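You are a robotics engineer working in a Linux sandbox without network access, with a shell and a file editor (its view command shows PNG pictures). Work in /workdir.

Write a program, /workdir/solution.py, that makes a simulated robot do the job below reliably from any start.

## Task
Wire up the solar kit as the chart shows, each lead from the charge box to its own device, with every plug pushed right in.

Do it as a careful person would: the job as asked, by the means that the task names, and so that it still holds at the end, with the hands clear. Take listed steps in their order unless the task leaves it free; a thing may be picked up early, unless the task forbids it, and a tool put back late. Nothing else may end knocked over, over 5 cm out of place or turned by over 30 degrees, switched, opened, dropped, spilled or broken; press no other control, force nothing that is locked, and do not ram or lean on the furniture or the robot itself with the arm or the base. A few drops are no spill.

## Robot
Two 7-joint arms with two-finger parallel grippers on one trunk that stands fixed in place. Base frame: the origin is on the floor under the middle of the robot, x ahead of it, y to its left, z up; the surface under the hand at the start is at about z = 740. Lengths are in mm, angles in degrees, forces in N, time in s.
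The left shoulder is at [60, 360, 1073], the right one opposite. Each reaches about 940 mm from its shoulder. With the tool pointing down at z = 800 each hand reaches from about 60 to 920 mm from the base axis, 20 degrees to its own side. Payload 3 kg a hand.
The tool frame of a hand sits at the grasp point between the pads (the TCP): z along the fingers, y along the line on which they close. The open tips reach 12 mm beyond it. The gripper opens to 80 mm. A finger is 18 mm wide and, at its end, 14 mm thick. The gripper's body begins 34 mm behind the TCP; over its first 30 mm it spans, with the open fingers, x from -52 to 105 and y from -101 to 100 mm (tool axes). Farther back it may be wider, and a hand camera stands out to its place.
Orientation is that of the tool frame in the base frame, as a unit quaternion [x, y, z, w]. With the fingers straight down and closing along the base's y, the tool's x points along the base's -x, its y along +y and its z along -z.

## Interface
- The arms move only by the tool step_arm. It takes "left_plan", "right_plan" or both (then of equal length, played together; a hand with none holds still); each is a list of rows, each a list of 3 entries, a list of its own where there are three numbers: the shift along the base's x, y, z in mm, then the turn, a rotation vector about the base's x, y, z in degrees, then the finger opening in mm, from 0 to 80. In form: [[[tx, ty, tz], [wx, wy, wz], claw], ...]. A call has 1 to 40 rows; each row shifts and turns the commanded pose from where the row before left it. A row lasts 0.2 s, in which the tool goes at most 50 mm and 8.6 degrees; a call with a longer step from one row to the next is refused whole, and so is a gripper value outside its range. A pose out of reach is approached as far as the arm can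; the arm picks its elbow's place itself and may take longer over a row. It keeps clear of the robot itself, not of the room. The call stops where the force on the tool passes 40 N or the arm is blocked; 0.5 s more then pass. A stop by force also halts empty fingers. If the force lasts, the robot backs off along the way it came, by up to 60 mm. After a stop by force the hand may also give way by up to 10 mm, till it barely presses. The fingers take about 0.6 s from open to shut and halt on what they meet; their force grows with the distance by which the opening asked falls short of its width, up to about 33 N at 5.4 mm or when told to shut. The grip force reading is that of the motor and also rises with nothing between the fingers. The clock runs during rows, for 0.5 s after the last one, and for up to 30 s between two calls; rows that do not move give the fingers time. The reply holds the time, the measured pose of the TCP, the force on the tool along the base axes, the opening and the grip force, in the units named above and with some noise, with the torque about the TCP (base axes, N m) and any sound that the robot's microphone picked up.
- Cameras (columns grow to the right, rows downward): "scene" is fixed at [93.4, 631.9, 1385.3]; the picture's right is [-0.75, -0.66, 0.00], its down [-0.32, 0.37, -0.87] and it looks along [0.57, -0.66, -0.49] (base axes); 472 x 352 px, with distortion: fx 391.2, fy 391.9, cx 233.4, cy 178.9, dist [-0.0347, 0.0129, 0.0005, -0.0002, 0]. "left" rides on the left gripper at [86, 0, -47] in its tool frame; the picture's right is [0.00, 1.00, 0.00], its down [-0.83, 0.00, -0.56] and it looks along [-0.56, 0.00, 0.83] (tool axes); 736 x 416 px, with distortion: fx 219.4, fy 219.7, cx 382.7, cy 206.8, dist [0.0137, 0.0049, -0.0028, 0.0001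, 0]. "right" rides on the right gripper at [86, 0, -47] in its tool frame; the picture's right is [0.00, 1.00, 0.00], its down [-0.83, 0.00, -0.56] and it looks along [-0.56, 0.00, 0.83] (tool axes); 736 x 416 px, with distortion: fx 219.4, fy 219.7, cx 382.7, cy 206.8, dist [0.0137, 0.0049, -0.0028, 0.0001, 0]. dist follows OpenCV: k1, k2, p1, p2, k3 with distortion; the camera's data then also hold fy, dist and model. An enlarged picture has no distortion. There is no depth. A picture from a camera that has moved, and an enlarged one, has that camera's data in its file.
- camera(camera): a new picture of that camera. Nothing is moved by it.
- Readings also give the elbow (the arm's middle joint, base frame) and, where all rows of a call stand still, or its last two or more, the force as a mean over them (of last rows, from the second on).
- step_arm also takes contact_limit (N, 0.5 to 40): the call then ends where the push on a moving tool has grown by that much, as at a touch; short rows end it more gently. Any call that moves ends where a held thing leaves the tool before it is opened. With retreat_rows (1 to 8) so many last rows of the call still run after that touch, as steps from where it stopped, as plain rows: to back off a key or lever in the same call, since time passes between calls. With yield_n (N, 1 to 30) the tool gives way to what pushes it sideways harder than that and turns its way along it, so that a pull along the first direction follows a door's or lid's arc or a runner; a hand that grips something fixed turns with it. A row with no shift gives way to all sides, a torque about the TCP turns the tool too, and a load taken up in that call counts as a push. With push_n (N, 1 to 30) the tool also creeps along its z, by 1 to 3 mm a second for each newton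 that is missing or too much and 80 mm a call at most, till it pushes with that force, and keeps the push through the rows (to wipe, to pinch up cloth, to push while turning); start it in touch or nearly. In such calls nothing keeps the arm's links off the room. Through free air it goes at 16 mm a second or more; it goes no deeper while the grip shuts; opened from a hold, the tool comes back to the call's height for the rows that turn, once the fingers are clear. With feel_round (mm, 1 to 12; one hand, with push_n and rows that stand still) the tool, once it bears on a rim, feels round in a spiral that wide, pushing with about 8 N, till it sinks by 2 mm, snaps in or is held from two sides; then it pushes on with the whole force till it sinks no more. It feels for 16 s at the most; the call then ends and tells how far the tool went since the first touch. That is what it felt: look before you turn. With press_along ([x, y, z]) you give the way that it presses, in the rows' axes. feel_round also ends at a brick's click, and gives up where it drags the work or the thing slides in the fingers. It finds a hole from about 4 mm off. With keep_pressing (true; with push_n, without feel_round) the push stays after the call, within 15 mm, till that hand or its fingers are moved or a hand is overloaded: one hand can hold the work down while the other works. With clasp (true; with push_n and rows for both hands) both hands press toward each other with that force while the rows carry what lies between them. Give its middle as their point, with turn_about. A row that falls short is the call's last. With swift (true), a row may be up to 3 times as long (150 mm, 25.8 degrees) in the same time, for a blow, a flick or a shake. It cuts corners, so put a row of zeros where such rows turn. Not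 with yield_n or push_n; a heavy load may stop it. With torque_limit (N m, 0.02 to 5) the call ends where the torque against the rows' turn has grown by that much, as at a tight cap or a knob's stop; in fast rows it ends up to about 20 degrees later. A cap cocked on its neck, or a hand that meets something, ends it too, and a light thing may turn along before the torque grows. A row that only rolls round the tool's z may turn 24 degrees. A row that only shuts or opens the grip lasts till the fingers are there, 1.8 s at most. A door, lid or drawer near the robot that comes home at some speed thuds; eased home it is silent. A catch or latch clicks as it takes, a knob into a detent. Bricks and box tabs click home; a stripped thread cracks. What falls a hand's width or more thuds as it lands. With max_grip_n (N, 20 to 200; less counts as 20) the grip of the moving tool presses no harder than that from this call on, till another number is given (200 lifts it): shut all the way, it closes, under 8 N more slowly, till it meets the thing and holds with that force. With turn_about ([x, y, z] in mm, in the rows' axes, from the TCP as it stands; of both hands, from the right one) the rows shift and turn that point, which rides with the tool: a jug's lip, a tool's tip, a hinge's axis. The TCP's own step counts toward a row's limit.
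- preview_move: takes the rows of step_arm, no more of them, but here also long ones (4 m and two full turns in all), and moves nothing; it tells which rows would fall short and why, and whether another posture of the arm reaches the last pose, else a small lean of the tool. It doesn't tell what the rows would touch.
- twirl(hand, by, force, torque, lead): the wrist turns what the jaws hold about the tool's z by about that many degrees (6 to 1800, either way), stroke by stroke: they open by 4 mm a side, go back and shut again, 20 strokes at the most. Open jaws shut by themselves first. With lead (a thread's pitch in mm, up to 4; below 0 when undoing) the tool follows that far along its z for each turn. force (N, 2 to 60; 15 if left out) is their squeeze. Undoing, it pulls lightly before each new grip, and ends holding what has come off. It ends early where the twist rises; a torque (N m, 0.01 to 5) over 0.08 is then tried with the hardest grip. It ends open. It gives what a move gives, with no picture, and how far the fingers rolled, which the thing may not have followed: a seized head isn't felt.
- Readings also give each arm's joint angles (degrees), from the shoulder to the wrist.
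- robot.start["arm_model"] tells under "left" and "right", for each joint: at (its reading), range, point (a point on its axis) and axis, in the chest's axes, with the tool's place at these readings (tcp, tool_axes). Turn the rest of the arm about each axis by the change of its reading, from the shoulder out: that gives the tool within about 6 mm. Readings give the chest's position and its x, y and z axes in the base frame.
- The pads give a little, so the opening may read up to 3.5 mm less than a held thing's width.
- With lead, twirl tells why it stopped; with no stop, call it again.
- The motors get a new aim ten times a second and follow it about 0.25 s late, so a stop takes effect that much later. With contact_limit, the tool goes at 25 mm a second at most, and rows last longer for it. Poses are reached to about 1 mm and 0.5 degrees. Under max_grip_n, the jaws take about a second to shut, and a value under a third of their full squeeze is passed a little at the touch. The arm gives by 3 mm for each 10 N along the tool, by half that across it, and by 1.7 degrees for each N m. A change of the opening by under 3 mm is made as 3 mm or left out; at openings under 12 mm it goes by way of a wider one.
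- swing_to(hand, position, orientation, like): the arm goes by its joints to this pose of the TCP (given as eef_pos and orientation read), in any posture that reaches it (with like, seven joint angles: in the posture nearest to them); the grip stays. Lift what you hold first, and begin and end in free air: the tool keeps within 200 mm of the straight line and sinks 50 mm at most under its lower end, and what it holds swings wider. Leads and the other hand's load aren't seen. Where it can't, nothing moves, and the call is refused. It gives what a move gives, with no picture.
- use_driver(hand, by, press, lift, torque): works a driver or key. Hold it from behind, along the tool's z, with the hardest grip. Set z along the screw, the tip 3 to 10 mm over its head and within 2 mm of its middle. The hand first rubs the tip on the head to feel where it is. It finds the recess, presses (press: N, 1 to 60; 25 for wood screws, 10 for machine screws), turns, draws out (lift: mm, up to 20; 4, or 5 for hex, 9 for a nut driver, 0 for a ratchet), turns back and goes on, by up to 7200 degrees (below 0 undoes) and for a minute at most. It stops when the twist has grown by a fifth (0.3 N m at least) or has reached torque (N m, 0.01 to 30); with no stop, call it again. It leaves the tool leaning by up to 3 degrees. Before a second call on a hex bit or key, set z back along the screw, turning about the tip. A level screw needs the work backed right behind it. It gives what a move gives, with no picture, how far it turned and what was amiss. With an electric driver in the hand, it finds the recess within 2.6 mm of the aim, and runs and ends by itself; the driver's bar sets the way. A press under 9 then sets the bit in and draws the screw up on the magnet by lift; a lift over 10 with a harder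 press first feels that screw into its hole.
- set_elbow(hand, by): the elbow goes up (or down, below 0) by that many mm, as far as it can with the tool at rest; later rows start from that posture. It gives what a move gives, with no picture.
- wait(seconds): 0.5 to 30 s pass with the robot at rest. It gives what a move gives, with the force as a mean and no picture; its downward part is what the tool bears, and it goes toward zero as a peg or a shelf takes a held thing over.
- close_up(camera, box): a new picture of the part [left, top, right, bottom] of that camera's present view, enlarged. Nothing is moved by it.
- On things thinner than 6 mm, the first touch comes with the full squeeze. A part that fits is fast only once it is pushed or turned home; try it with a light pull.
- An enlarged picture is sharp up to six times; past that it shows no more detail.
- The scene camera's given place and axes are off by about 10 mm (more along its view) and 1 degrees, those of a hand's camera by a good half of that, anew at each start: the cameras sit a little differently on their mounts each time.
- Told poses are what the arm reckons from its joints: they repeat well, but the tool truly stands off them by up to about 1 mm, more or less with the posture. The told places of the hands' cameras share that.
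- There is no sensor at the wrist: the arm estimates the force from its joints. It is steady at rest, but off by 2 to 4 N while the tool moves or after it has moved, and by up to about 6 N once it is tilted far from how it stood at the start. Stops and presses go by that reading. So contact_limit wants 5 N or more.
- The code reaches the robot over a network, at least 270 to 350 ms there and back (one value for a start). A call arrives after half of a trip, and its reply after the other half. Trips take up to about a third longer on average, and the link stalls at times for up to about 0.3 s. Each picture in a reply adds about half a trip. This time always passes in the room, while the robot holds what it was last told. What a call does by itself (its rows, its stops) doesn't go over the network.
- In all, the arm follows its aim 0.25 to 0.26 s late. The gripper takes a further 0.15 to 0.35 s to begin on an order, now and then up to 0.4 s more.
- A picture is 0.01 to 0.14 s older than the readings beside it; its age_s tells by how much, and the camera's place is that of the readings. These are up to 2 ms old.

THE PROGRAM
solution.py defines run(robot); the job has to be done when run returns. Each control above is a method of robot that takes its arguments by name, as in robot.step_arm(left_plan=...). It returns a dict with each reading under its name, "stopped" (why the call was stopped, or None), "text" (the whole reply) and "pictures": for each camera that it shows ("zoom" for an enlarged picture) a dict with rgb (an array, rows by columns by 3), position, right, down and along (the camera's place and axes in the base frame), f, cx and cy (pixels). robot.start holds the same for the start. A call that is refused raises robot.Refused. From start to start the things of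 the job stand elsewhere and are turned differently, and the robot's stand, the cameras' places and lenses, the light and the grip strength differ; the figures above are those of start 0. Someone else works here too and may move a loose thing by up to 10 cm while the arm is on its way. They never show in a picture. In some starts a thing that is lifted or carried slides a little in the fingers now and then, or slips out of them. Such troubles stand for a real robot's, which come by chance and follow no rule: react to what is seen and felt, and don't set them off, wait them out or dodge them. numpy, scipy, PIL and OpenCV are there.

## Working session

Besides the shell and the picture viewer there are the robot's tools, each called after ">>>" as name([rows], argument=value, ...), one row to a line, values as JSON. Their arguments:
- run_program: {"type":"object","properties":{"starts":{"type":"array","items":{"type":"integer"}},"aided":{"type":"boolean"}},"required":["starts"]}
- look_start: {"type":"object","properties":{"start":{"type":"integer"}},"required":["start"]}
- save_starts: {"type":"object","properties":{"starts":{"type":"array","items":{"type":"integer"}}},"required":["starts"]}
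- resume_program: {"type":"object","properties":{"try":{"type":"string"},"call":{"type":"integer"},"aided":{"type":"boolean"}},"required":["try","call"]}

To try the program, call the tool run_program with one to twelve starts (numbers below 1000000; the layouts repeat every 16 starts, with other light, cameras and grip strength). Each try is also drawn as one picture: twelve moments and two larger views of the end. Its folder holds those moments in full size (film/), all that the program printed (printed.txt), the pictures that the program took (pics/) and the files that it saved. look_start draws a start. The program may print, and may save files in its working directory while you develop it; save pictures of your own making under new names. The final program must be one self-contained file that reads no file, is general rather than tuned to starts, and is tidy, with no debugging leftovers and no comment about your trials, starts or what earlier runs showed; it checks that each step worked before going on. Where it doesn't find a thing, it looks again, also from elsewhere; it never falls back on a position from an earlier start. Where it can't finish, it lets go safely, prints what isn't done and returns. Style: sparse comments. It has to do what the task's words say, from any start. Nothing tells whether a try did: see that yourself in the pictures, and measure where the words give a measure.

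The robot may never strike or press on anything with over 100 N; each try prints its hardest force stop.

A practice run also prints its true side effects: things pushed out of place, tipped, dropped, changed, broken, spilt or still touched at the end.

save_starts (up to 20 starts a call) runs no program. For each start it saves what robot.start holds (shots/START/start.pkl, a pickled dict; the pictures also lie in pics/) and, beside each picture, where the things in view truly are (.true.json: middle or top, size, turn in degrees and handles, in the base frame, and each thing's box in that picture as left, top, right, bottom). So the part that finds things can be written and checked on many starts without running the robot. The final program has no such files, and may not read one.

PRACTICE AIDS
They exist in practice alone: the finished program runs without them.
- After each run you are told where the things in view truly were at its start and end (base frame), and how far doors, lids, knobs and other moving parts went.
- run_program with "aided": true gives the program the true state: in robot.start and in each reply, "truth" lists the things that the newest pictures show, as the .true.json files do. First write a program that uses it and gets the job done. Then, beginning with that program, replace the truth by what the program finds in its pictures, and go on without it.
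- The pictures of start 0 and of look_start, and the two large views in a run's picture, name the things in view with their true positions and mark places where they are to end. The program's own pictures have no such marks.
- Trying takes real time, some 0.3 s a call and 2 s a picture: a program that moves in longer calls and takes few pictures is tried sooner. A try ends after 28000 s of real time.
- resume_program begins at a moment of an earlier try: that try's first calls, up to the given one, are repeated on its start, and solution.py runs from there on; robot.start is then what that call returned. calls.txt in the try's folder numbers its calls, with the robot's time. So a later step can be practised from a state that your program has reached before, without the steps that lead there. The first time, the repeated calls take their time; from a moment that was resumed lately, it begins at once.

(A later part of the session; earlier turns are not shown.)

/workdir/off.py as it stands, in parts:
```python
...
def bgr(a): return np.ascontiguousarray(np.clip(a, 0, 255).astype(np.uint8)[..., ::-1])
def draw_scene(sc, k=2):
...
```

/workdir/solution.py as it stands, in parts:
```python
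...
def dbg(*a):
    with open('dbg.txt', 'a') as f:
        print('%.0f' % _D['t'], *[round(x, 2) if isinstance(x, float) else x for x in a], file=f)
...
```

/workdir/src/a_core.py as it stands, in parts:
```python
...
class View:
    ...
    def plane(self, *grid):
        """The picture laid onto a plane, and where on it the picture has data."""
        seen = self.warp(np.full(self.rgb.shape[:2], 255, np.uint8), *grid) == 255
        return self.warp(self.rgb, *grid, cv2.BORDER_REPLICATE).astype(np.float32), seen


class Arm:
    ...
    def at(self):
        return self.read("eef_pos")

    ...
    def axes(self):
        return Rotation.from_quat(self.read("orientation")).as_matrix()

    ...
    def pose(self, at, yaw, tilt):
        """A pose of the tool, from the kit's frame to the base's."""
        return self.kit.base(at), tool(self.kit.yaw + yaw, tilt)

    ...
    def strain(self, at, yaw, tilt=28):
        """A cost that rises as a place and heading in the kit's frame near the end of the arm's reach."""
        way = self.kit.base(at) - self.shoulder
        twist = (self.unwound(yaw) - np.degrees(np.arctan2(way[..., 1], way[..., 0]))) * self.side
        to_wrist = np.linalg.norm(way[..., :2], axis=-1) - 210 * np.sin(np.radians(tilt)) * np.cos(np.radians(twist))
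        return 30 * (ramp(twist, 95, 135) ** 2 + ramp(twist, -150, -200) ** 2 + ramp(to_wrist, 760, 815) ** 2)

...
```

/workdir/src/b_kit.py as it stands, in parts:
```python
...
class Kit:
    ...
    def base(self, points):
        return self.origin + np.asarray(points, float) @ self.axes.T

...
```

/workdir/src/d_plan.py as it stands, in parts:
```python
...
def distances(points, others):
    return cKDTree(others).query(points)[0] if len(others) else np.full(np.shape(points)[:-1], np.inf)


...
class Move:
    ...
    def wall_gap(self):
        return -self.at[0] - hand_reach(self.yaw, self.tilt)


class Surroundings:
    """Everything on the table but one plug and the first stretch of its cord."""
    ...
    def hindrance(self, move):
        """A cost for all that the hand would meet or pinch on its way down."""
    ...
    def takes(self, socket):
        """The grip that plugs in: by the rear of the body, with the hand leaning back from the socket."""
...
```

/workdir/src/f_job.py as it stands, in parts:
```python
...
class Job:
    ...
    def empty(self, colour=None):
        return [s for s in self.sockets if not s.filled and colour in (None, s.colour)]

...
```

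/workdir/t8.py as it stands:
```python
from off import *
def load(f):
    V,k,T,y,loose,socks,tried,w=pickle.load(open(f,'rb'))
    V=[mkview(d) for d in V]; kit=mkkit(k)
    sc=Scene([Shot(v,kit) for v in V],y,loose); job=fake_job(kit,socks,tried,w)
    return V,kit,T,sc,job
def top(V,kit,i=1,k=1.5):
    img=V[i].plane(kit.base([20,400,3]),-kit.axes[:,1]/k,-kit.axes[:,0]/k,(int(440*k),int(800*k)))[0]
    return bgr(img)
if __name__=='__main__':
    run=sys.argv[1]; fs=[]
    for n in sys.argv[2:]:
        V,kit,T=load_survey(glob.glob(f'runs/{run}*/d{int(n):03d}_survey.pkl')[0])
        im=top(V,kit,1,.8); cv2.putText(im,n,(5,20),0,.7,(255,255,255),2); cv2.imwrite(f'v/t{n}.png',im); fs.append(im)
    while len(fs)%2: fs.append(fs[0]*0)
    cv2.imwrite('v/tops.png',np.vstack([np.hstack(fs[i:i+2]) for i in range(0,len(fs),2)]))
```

```bash
cd /workdir; pkill -f 'seq 1 200'; sed -n '30,32p;90,92p' mon.txt
cat > brief.py <<'E'
import sys,glob,re
for d in sorted(glob.glob(f'runs/{sys.argv[1]}'),key=lambda d:int(d.split('start')[1])):
    out=[];n=0
    for l in open(d+'/dbg.txt'):
        w=l.split()
        if len(w)<2: continue
        if w[1]=='SCENE':
            n=w[2]
            if w[6]!=w[8]: out.append(f'<{w[6]}/{w[8]}>')
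        elif w[1]=='MOVE':
            m=re.search(r'\[(.*)\] yaw (\S+) tilt (\S+) open (\S+) behind (\S+) cost (\S+) ?(.*)',l); p=[round(float(x)) for x in m[1].split()]
            out.append(f'#{n} {w[2][0].upper()} {w[4][:3]} {w[5][0]}({p[0]},{p[1]}|{m[2]})'+(f'b{m[5]}' if w[2]=='lay' else '')+f' c{float(m[6]):.0f} {m[7][:3]}'.rstrip())
        elif w[1]=='place': out.append('>'+','.join(str(round(float(x))) for x in re.search(r'\[(.*)\]',l)[1].split()))
        elif w[1]=='TROUBLE': out.append(f'!!{w[0]}s '+' '.join(w[2:])[:38])
        elif w[1]=='seated': out.append('OK'+w[2])
        elif w[1]=='not': out.append('no')
        elif w[1]=='NOTE': out.append(' '.join(w[2:]))
        elif 'passed its limit' in l: out.append('FORCE'+re.search(r'limit at (\d+)',l)[1]+f'@{w[0]}s')
    print(d[5:],' '.join(out),'\n')
E
python3 brief.py '014_start[0678]'
```

```text
 16:13:09 up  3:29,  0 users,  load average: 0.32, 0.37, 0.23
16:14:09
Mem:            3984        1176        2690          13         350        2807
 16:33:09 up  3:49,  0 users,  load average: 0.15, 0.16, 0.17
16:34:09
Mem:            3984        1136        2796          13         288        2848
014_start0 #1 D whi l(-55,-80|0) c2 #2 D red l(-56,52|0) c5 #3 L whi l(-129,-67|303)b0 c5 >-150,-168,0 #4 D whi l(-26,-62|0) c-0 #5 L bla l(-144,164|-114)b28 c6 >-186,84,0 #6 P bla l(-122,136|-111) c2 cha OK0 #8 P bla r(-207,71|-23) c-4 rad OK0 #10 L red r(-104,42|89)b-8 c4 >-150,60,-45 #11 D red l(-27,85|0) c0 #12 P whi l(-157,-162|5) c1 lam OK0 #14 L whi l(-94,-52|43)b-8 c1 >-150,-204,-90 !!492s the left hand was held up on its way #15 L whi l(-153,-138|-81)b8 c1 >-318,-84,-90 !!532s the left hand was held up on its way FORCE47@540s #16 L whi l(-220,-44|-105)b28 c0 >-306,-84,-90 #17 L whi l(-294,-60|-119)b28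 c0 >-318,-48,-75 #18 L whi l(-314,-22|-108)b28 c0 >-270,-48,-60 #19 P whi l(-272,-42|-88) c-4 cha OK0 #21 P blu l(-170,-39|54) c2 cha OK0 #23 L blu l(-226,-46|7)b28 c-0 >-294,36,60 #24 L blu l(-307,11|61)b28 c0 >-306,84,60 #25 P blu r(-309,79|75) c-0 fan OK0 #27 L red r(-164,84|119)b28 c4 >-294,12,-90 #28 P red l(-122,73|-93) c1 cha OK0 #30 P red l(-289,20|-103) c-2 bat OK0 #32 L yel l(-204,-107|257)b-8 c4 >-210,-72,30 #33 P yel l(-270,-170|161) c1 cha OK0 #35 L yel l(-231,-26|9)b28 c0 >-150,156,60 

014_start6 #1 P yel r(-232,-184|70) c4 cha OK0 #3 P yel l(-192,-181|-48) c-4 pan OK0 #5 L blu l(-119,-65|294)b28 c4 >-210,0,90 #6 P blu r(-210,-10|107) c1 cha OK0 #8 L blu r(-102,-19|119)b-8 c-1 >-150,48,30 #9 L blu r(-146,52|64)b-8 c0 >-162,-108,-45 #10 P blu r(-174,-124|54) c-4 fan OK0 #12 L gre l(-225,229|-53)b65 c8 >-222,108,-15 #13 P gre l(-228,131|14) c4 cha OK0 #15 D whi l(-92,-149|0) c6 #16 L whi l(-154,-133|286)b-8 c4 >-150,-156,0 #17 D whi l(-59,-136|0) c0 #18 P whi l(-160,-154|19) c1 lam OK0 #20 L whi l(-132,-119|-28)b28 c-0 >-162,-168,-90 #21 P whi l(-163,-163|-88) c-2 cha OK0 #23 L gre l(-170,151|-82)b0 c7 !!758s something lies under the fingers #24 L gre l(-173,178|-82)b28 c8 >-210,180,0 #25 P gre r(-219,180|1) c-1 lan OK0 #27 L bla r(-129,83|100)b-28 c12 >-198,96,-15 #28 P bla r(-210,99|-23) c0 cha OK0 #30 L bla r(-106,65|46)b0 c1 !!971s something lies under the fingers #31 D bla r(-86,52|0) c-0 #32 P bla r(-161,56|104) c-3 rad OK0 #34 L red l(-97,104|5)b28 c12 !!1079s something lies under the fingers #35 D red l(-38,106|0) c5 #36 D red l(-38,106|0) c9 

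014_start7 #1 D red l(-56,116|0) c-0 #2 P red l(-123,112|-103) c1 bat OK0 #4 D red l(-22,107|0) c-0 #5 P red l(-120,127|-105) c-4 cha OK0 #7 P yel r(-207,-86|99) c4 cha OK0 #9 L yel r(-249,-108|80)b28 c1 #9 L yel r(-246,-89|80)b8 c1 #9 L yel r(-240,-54|80)b-28 c1 #9 L yel r(-249,-108|80)b28 c1 #9 L yel r(-249,-108|80)b28 c1 #9 L yel r(-246,-89|80)b8 c1 #9 L yel l(-249,-108|260)b28 c1 #9 L yel l(-246,-89|260)b8 c2 #9 L yel r(-249,-108|80)b28 c2 #9 L yel l(-249,-108|260)b28 c2 #9 L yel l(-249,-108|260)b28 c2 #9 L yel l(-246,-89|260)b8 c2 FORCE66@309s <2/9> #10 P bla l(-156,76|-67) c4 cha #10 P bla l(-156,76|-67) c5 cha #10 L bla l(-173,195|-123)b-8 c9 #10 L bla l(-173,195|57)b-8 c9 #10 L bla l(-173,195|-123)b-8 c9 #10 L bla l(-173,195|-123)b-8 c10 #10 L bla l(-173,195|57)b-8 c10 #10 L bla l(-169,202|-123)b0 c10 #10 L bla l(-173,195|57)b-8 c10 #10 L bla l(-173,195|-123)b-8 c10 #10 L bla l(-169,202|57)b0 c10 #10 L bla l(-169,202|-123)b0 c10 

014_start8 #1 D bla l(-78,26|0) c8 #2 L bla l(-138,15|-106)b0 c6 >-150,12,-15 #3 D bla l(-42,18|0) c-1 #4 P yel r(-222,-157|113) c4 cha OK0 #6 P yel l(-189,-125|-28) c-4 pan OK0 #8 L bla l(-126,20|-128)b8 c4 >-150,60,-15 #9 D whi l(-72,-168|0) c8 #10 L whi l(-126,-151|284)b0 c5 >-174,-168,-15 #11 P blu r(-119,-68|72) c1 fan OK0 #13 D blu r(-60,-65|0) c-1 #14 D whi r(-41,-153|0) c0 #15 P blu r(-128,-67|84) c-1 cha OK0 #17 P bla r(-159,48|-10) c0 cha OK0 #19 P bla r(-185,-10|-13) c-4 rad OK0 #21 P whi r(-178,-169|20) c1 cha OK0 #23 P red r(-110,-3|-15) c1 cha !!729s the red plug is not in the fingers as  #24 P gre l(-308,-59|-97) c2 cha OK0 #26 P gre r(-295,-110|-174) c-3 lan OK0 #28 D whi r(-92,-157|0) c7 !!868s the right hand was held up on its way #29 D whi r(-102,-152|0) c3 !!893s the right hand was held up on its way #30 D whi r(-114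,-145|0) c6 #31 P whi r(-192,-134|-55) c5 lam !!943s the right hand was held up on its way #32 P whi r(-203,-116|135) c4 lam !!976s something lies under the fingers #33 P whi r(-204,-116|136) c7 lam !!1004s something lies under the fingers <2/3> #34 P red r(-118,-30|16) c8 cha !!1029s something lies under the fingers <2/3> #35 L red r(-104,-80|-4)b-8 c5 >-150,84,45 !!1061s the right hand was held up on its way 
```

```bash
cd /workdir; awk '$1>=255' runs/014_start7/dbg.txt | grep -v "lead\|SCENE" | cut -c1-330 | awk '!s[substr($0,1,60)]++' | head -48
```

```text
256   mv r [-207.1  -86.    16.1] y98 t28.0 w 13.4 F [ 1 -1  1] q [ 30  22  16 -97] 
258   mv r [-206.7  -86.2   85.3] y99 t28.0 w 13.4 F [ 1 -2 -1] q [ 33  23  22 -94] 
265   mv r [-146.6   59.2   90. ] y-0 t18.4 w 13.4 F [ 1 -2  1] q [-34  24  33  33] 
268   mv r [-50.2  60.7  60.3] y-0 t28.6 w 13.4 F [ 2 -1 -1] q [-37  24  30  36] 
270   mv r [-36.8  59.8  60.5] y-0 t29.2 w 13.4 F [ 3 -2  0] q [-37  23  31  36] 
272   mv r [-31.5  59.5  60.4] y-0 t29.2 w 13.4 F [ 4 -3  0] q [-37  23  32  37] stopped in row 6 (right hand): TOUCH
272 depth 1.62
272     true plug-socket [-23.8  -0.7  -0. ] in hand [ 7.7 -0.2 -8.4] yaw 0.0 tilt 91
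275   mv r [-22.8  60.   60.7] y-0 t28.5 w 13.4 F [-22 -12   6] q [-36  22  35  37] heard: snap
277   mv r [-22.8  59.9  60.7] y-0 t28.5 w 22.4 F [ 2 -1  1] q [-36  22  35  37] 
277 seated 0 [10.3 -0.1  0.3]
277     true plug-socket [-14.8  -0.7   1. ] in hand [ 8.  -0.6 -7.7] yaw -1.0 tilt 91
280   mv r [-137.6   59.3  170. ] y-0 t29.0 w 22.4 F [2 0 0] q [-44  18  28  38] 
283   mv r [-113.5 -119.3  256. ] y-0 t-24.3 w 80.0 F [2 1 0] q [-30  29  99  15] 
284   mv r [-113.5 -119.4  256.2] y-0 t-24.3 w 80.0 F [ 1 -1 -1] q [-21  23  98  17] right hand out of reach, approached as far as the arm can: row 1
289   mv r [-199.3  138.   262.9] y0 t-11.1 w 80.0 F [ 1 -1  1] q [15 -6 98 49] 
291   mv r [-205.   126.7  264.9] y0 t-10.9 w 80.0 F [0 0 0] q [ 14  -5 107  48] right hand out of reach, approached as far as the arm can: row 1 (row 1: joint 4 at its end (1 is at the shoulder); short by 21.0 mm and 1.0 degrees)
291 MOVE lay aside yellow right [-249.2 -107.8   14.2] yaw 80 tilt 0 open 19 behind 28 cost 0.6 
291 right hand would fall short: row 2, 3, 4, 5, 6, 7 (row 2: joint 4 at its end (1 is at the shoulder); short by 141.0 mm and 40.0 degrees; another posture of the arm reaches the last pose)
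291 MOVE lay aside yellow right [-245.7  -88.6   17.2] yaw 80 tilt 0 open 24 behind 8 cost 0.7 
291 MOVE lay aside yellow right [-239.5  -53.7   13. ] yaw 80 tilt 0 open 22 behind -28 cost 1.0 
291 MOVE lay aside yellow right [-249.2 -107.8   17.2] yaw 80 tilt 0 open 19 behind 28 cost 1.1 
298   mv r [-204.2  126.   264.9] y0 t-10.9 w 80.0 F [ 1 -1  0] q [ 14  -5 107  48] right hand out of reach, approached as far as the arm can: row 1 (row 1: joint 4 at its end (1 is at the shoulder); short by 38.0 mm and 1.0 degrees)
298 MOVE lay aside yellow left [-249.2 -107.8   14.2] yaw 260 tilt 0 open 19 behind 28 cost 1.4 
298 left hand would fall short: row 2, 3, 4, 5, 6, 7 (row 2: the arm would meet the other arm; short by 24.0 mm and 4.0 degrees; no clear posture reaches the last pose from here)
298 MOVE lay aside yellow left [-245.7  -88.6   17.2] yaw 260 tilt 0 open 24 behind 8 cost 1.5 
299   mv l [-370.2  479.6  313.5] y-0 t-0.1 w 80.0 F [0 0 0] q [-24 -13  60 -19] 
299 MOVE lay aside yellow right [-249.2 -107.8   17.2] yaw 80 tilt 0 open 14 behind 28 cost 1.8 
299 right hand would fall short: row 2, 3, 4, 5, 6, 7 (row 2: joint 4 at its end (1 is at the shoulder); short by 139.0 mm and 39.0 degrees; another posture of the arm reaches the last pose)
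301   mv r [-204.   124.9  264.8] y0 t-10.9 w 80.0 F [ 1 -1  1] q [ 14  -5 107  48] right hand out of reach, approached as far as the arm can: row 1 (row 1: joint 4 at its end (1 is at the shoulder); short by 37.0 mm and 1.0 degrees)
301 MOVE lay aside yellow left [-249.2 -107.8   17.2] yaw 260 tilt 0 open 19 behind 28 cost 1.9 
301 left hand would fall short: row 2, 3, 4, 5, 6, 7 (row 2: the arm would meet the other arm; short by 21.0 mm and 3.0 degrees; no clear posture reaches the last pose from here; it does with the tool turned by [-30.0, 5.0, 0.0] degrees about the base axes)
301 MOVE lay aside yellow left [-249.2 -107.8   14.2] yaw 260 tilt 0 open 14 behind 28 cost 2.1 
301 MOVE lay aside yellow left [-245.7  -88.6   17.2] yaw 260 tilt 0 open 19 behind 8 cost 2.2 
304   mv l [-127.9  424.   281.5] y-0 t-29.3 w 80.0 F [ 1 -1  0] q [-17   2  98 -15] 
309   mv l [-175.3  274.6  272.2] y12 t-24.7 w 80.0 F [2 0 0] q [ 83 -40 100  46] left hand out of reach, approached as far as the arm can: row 5 (row 5: the arm would meet the other arm; short by 11.0 mm and 1.0 degrees) the right wrist leant on something, up to 48 N hardest press of base, trunk or arm so far: 46 N stopped in r
312   mv l [-176.6  276.6  272.5] y9 t-23.6 w 80.0 F [2 0 0] q [26 -6 85 17] left hand out of reach, approached as far as the arm can: row 1 hardest press of base, trunk or arm so far: 46 N
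313   mv l [-176.5  276.7  272.3] y9 t-23.6 w 80.0 F [2 0 0] q [27 -7 85 17] left hand out of reach, approached as far as the arm can: row 1 (row 1: the arm would meet the other arm; short by 42.0 mm and 6.0 degrees) hardest press of base, trunk or arm so far: 46 N
315   mv l [-176.5  276.7  272.3] y9 t-23.6 w 80.0 F [2 0 0] q [27 -7 85 17] left hand out of reach, approached as far as the arm can: row 1 hardest press of base, trunk or arm so far: 46 N
315 MOVE plug in black left [-156.4   76.    19. ] yaw -67 tilt 19 open 27 behind 8 cost 4.5 charge box
315 left hand would fall short: row 2, 3, 4, 5, 6, 7 (row 2: the arm would meet the other arm; short by 128.0 mm and 44.0 degrees; no clear posture reaches the last pose from here)
315 MOVE lay aside black left [-173.4  195.3   17.4] yaw -123 tilt 0 open 28 behind -8 cost 9.0 
315 MOVE lay aside black left [-173.4  195.3   17.4] yaw 57 tilt 0 open 28 behind -8 cost 9.3 
315 left hand would fall short: row 3, 4, 5, 6, 7 (row 3: the arm would meet the other arm; short by 78.0 mm and 23.0 degrees; no clear posture reaches the last pose from here; it does with the tool turned by [-29.0, -6.0, 0.0] degrees about the base axes)
315 MOVE lay aside black left [-173.4  195.3   20.4] yaw -123 tilt 0 open 28 behind -8 cost 9.4 
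315 MOVE lay aside black left [-173.4  195.3   20.4] yaw 57 tilt 0 open 28 behind -8 cost 9.7 
315 MOVE lay aside black left [-169.  202.   17.] yaw -123 tilt 0 open 28 behind 0 cost 9.8 
315 MOVE lay aside black left [-169.  202.   17.] yaw 57 tilt 0 open 28 behind 0 cost 10.1 
```

```bash
cd /workdir && python3 t8.py 014_start0 4 6 10 12 14 15 16 23
```

```text
(no output)
```

View /workdir/v/tops.png

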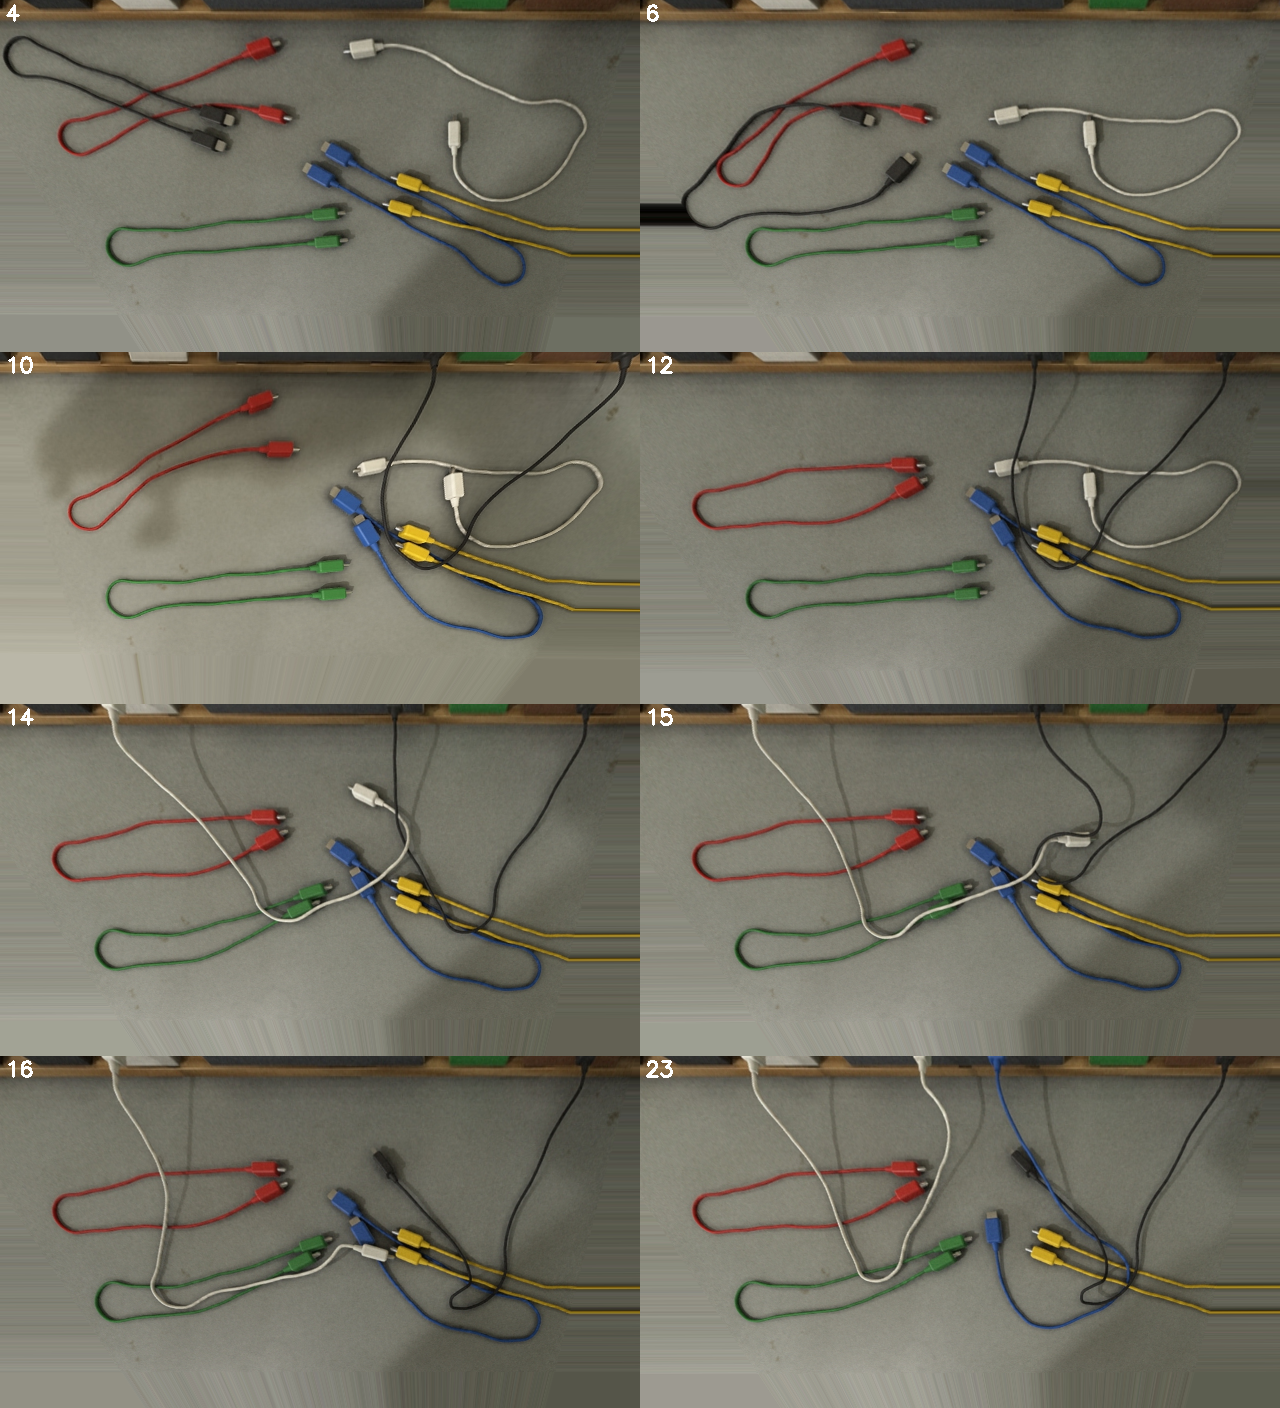

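```bash
cd /workdir && awk '$1>=470 && $1<=545' runs/014_start0/dbg.txt | grep -v "lead\|SCENE" | cut -c1-220 | grep -v " 2[5-9][0-9]\.[0-9 ]\] y"; cat > t13.py <<'E'
from t8 import *
def why(run,n,col=None,pic=None):
    V,kit,T,sc,job=load(glob.glob(f'runs/{run}/d{n:03d}_survey.pkl')[0])
    for p in sc.plugs:
        if col and p.colour!=col: continue
        near=Surroundings(sc,p,job.sockets); s=job.empty(p.colour)[0]; m=list(near.takes(s))[1]
        h=near.hindrance(m); cords=near.cords; by={}
        near.cords=cords[:0]; hs=near.hindrance(m)
        for c,P in sc.cords.items():
            near.cords=cords[distances(cords,P)<.01]; x=near.hindrance(m)-hs
            if x>.3: by[c]=round(x,1)
        print(n,p.colour,p.pose.round(1),'sc %.2f'%p.score,'base %.1f solid %.1f'%(m.cost,hs),by,'wall %.0f'%m.wall_gap(),'strain',[round(float(a.strain(m.at,m.yaw)),1) for a in job.arms],'cord',len(p.cord))
        if pic is not None:
            c=kit.base([p.at[0]+70,p.at[1]+80,4]); ims=[bgr(V[1].plane(c,-kit.axes[:,1]/2,-kit.axes[:,0]/2,(280,320))[0])]
            D=np.pad(draw_scene(sc,4),((200,200),(200,200),(0,0))); i=int((sc.corner[0]+420-p.at[0]-70)*2)+200; j=int((sc.corner[1]+800-p.at[1]-80)*2)+200
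            pic+=[ims[0],D[i:i+280,j:j+320]]
if __name__=='__main__':
    pic=[]
    for a in sys.argv[1:]:
        r,s,n,c=a.split(':'); why(f'{r}_start{s}',int(n),c,pic)
    while len(pic)%4: pic.append(pic[0]*0)
    cv2.imwrite('v/why.png',np.vstack([np.hstack(pic[i:i+4]) for i in range(0,len(pic),4)]))
E
python3 t13.py 014:0:14:white 014:0:17:white 014:0:18:white 014:0:24:blue 014:6:9:blue 014:6:12:green
```

```text
470 MOVE lay aside white left [-93.9 -51.8  19.6] yaw 43 tilt 20 open 31 behind -8 cost 1.4 
476   mv l [-144.7  -52.8  115.1] y43 t18.2 w 30.5 F [-1 -1  0] q [ -1 -27  41  97] 
478   mv l [-92.7 -51.9  44.4] y43 t19.7 w 30.5 F [-1  0  1] q [ -3 -28  39  96] 
481   mv l [-94.5 -52.   19.3] y43 t20.2 w 30.5 F [0 0 0] q [ -4 -28  37  98] 
482   mv l [-94.5 -52.1  19.5] y43 t20.2 w 13.2 F [ 0 -1  1] q [ -4 -28  37  98] 
484   mv l [-94.2 -51.4  62.3] y43 t19.7 w 13.2 F [-2  1  0] q [ -3 -27  39  96] 
484 place [-150. -204.  -90.]
492   mv l [-145.5 -132.7   63.2] y-89 t18.6 w 13.0 F [1 3 2] q [ 46 -40  34 -36] stopped in row 27 (left hand): TOUCH
492 TROUBLE the left hand was held up on its way
493   mv l [-145.4 -132.8   63.4] y-89 t18.6 w 13.0 F [2 3 1] q [ 46 -40  34 -36] 
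496   mv l [-145.3 -132.9   19.6] y-90 t18.6 w 13.0 F [2 4 4] q [ 43 -42  31 -37] 
498   mv l [-144.  -132.2   21. ] y-89 t18.8 w 22.2 F [0 2 3] q [ 43 -42  31 -37] 
500   mv l [-148.  -127.3  167.4] y-90 t18.3 w 23.0 F [-2  2  1] q [ 54 -33  41 -39] 
511 MOVE lay aside white left [-153.3 -138.2   20.2] yaw -81 tilt 0 open 24 behind 8 cost 1.4 
519   mv l [-153.9 -138.5  114.8] y-81 t-0.2 w 24.0 F [-1  1  3] q [ 20 -18  50 -34] 
521   mv l [-153.4 -138.9   44.8] y-82 t0.1 w 24.0 F [-2  0  1] q [ 18 -20  44 -33] 
523   mv l [-152.6 -138.2   19.6] y-81 t0.1 w 24.0 F [0 1 3] q [ 17 -20  43 -33] 
525   mv l [-152.5 -138.2   19.9] y-81 t0.1 w 13.2 F [0 2 2] q [ 17 -20  43 -33] 
527   mv l [-159.6  -93.8   61.9] y-81 t-0.2 w 13.2 F [-1  1  1] q [ 18 -19  42 -35] 
527 place [-318.  -84.  -90.]
532   mv l [-228.1  -57.    62.7] y-85 t-0.2 w 13.2 F [ 4 -1 -1] q [ 20 -20  33 -35] stopped in row 6 (left hand): TOUCH
532 TROUBLE the left hand was held up on its way
533   mv l [-228.1  -56.8   63.1] y-85 t-0.2 w 13.2 F [ 4 -1 -1] q [ 20 -20  33 -35] 
536   mv l [-228.8  -57.2   27.4] y-85 t-0.1 w 13.2 F [1 0 2] q [ 17 -22  30 -34] stopped in row 10 (left hand): TOUCH
537   mv l [-229.6  -57.8   26.8] y-85 t-0.1 w 23.2 F [-1  1  2] q [ 17 -23  30 -34] 
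540   mv l [-217.1  -55.7  152.9] y-84 t-0.2 w 29.0 F [1 0 0] q [ 24 -13  45 -41] heard: pop stopped in row 7 (left hand): the force on the tool passed its limit at 47 N (the readings are from after the stop)
14 white [-95.7 -57.2   7.7  62.6   1.8  -4.2] sc 0.82 base 0.6 solid 14.0 {'black': np.float64(4.3)} wall 10 strain [0.0, 0.0] cord 50
17 white [-307.1  -84.7    7.7  241.1    2.1   -4. ] sc 0.77 base 0.6 solid 0.0 {'black': np.float64(6.6)} wall 177 strain [0.0, 30.0] cord 50
18 white [-322.4  -48.4    8.5  252.2    3.   -10.9] sc 0.72 base 0.6 solid 0.0 {'black': np.float64(5.5)} wall 204 strain [0.0, 30.0] cord 50
24 blue [-294.    35.2    6.    61.3   -0.     1. ] sc 0.78 base 0.6 solid 0.0 {'black': np.float64(5.5)} wall 209 strain [0.0, 0.0] cord 50
9 blue [-149.6   44.6    6.2   63.6    0.     2.5] sc 0.74 base 0.6 solid 0.0 {'blue': np.float64(5.3)} wall 63 strain [0.0, 0.0] cord 50
12 green [-172.7  158.6    7.6  115.4    1.     5.3] sc 0.64 base 0.6 solid 11.6 {'yellow': np.float64(8.6)} wall 49 strain [29.5, 0.0] cord 4
12 green [-194.2  177.2    7.3  305.3    0.1    5.3] sc 0.64 base 0.6 solid 9.8 {'yellow': np.float64(3.6), 'green': np.float64(4.6)} wall 116 strain [0.0, 5.7] cord 28
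```

View /workdir/v/why.png

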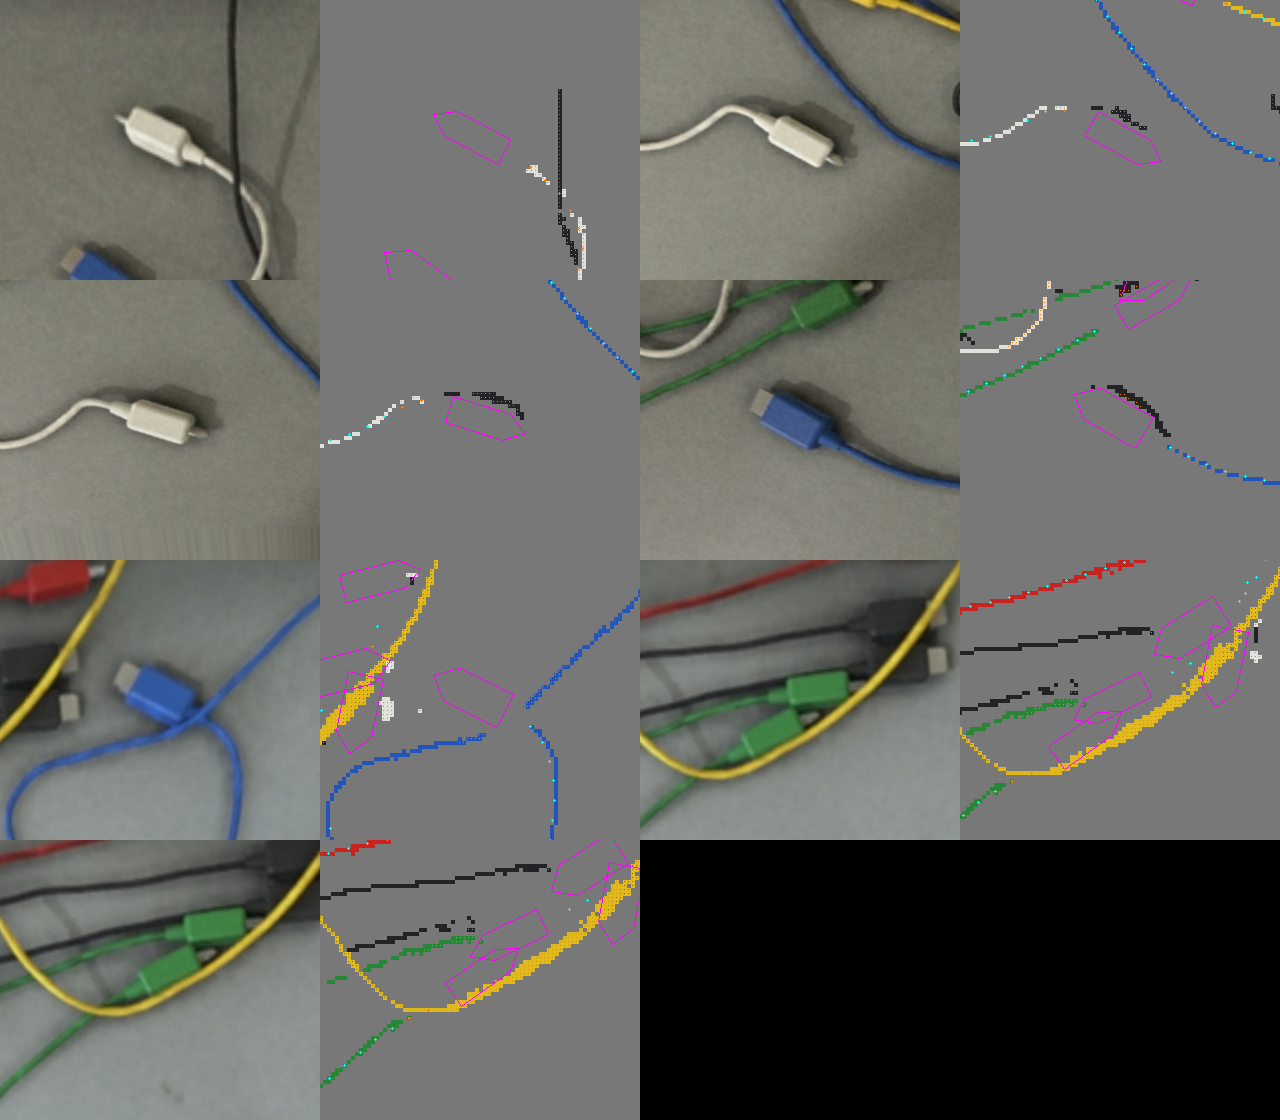

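```bash
cd /workdir && ls && wc -l src/*.py && cat build.sh
```

```text
__pycache__
ba0.pkl
ba0.py
brief.py
build.sh
mon.txt
mont.py
off.py
old
pics
runs
shots
solution.py
src
start0
sub.py
t1.py
t10.py
t11.py
t12.py
t13.py
t2.py
t3.py
t4.py
t5.py
t6.py
t7.py
t8.py
t9.py
v
  206 src/a_core.py
  153 src/b_kit.py
  221 src/c_sight.py
  193 src/d_plan.py
  151 src/e_hands.py
  192 src/f_job.py
   11 src/m1.py
   45 src/x1.py
   50 src/x2.py
   20 src/x3.py
   54 src/x4.py
    9 src/x5.py
   32 src/x6.py
   35 src/z_dbg.py
 1372 total
#!/bin/bash
# build.sh MAIN : debug build
cd /workdir; cat src/[a-h]_*.py src/z_dbg.py $1 > solution.py; python3 -m py_compile solution.py
```

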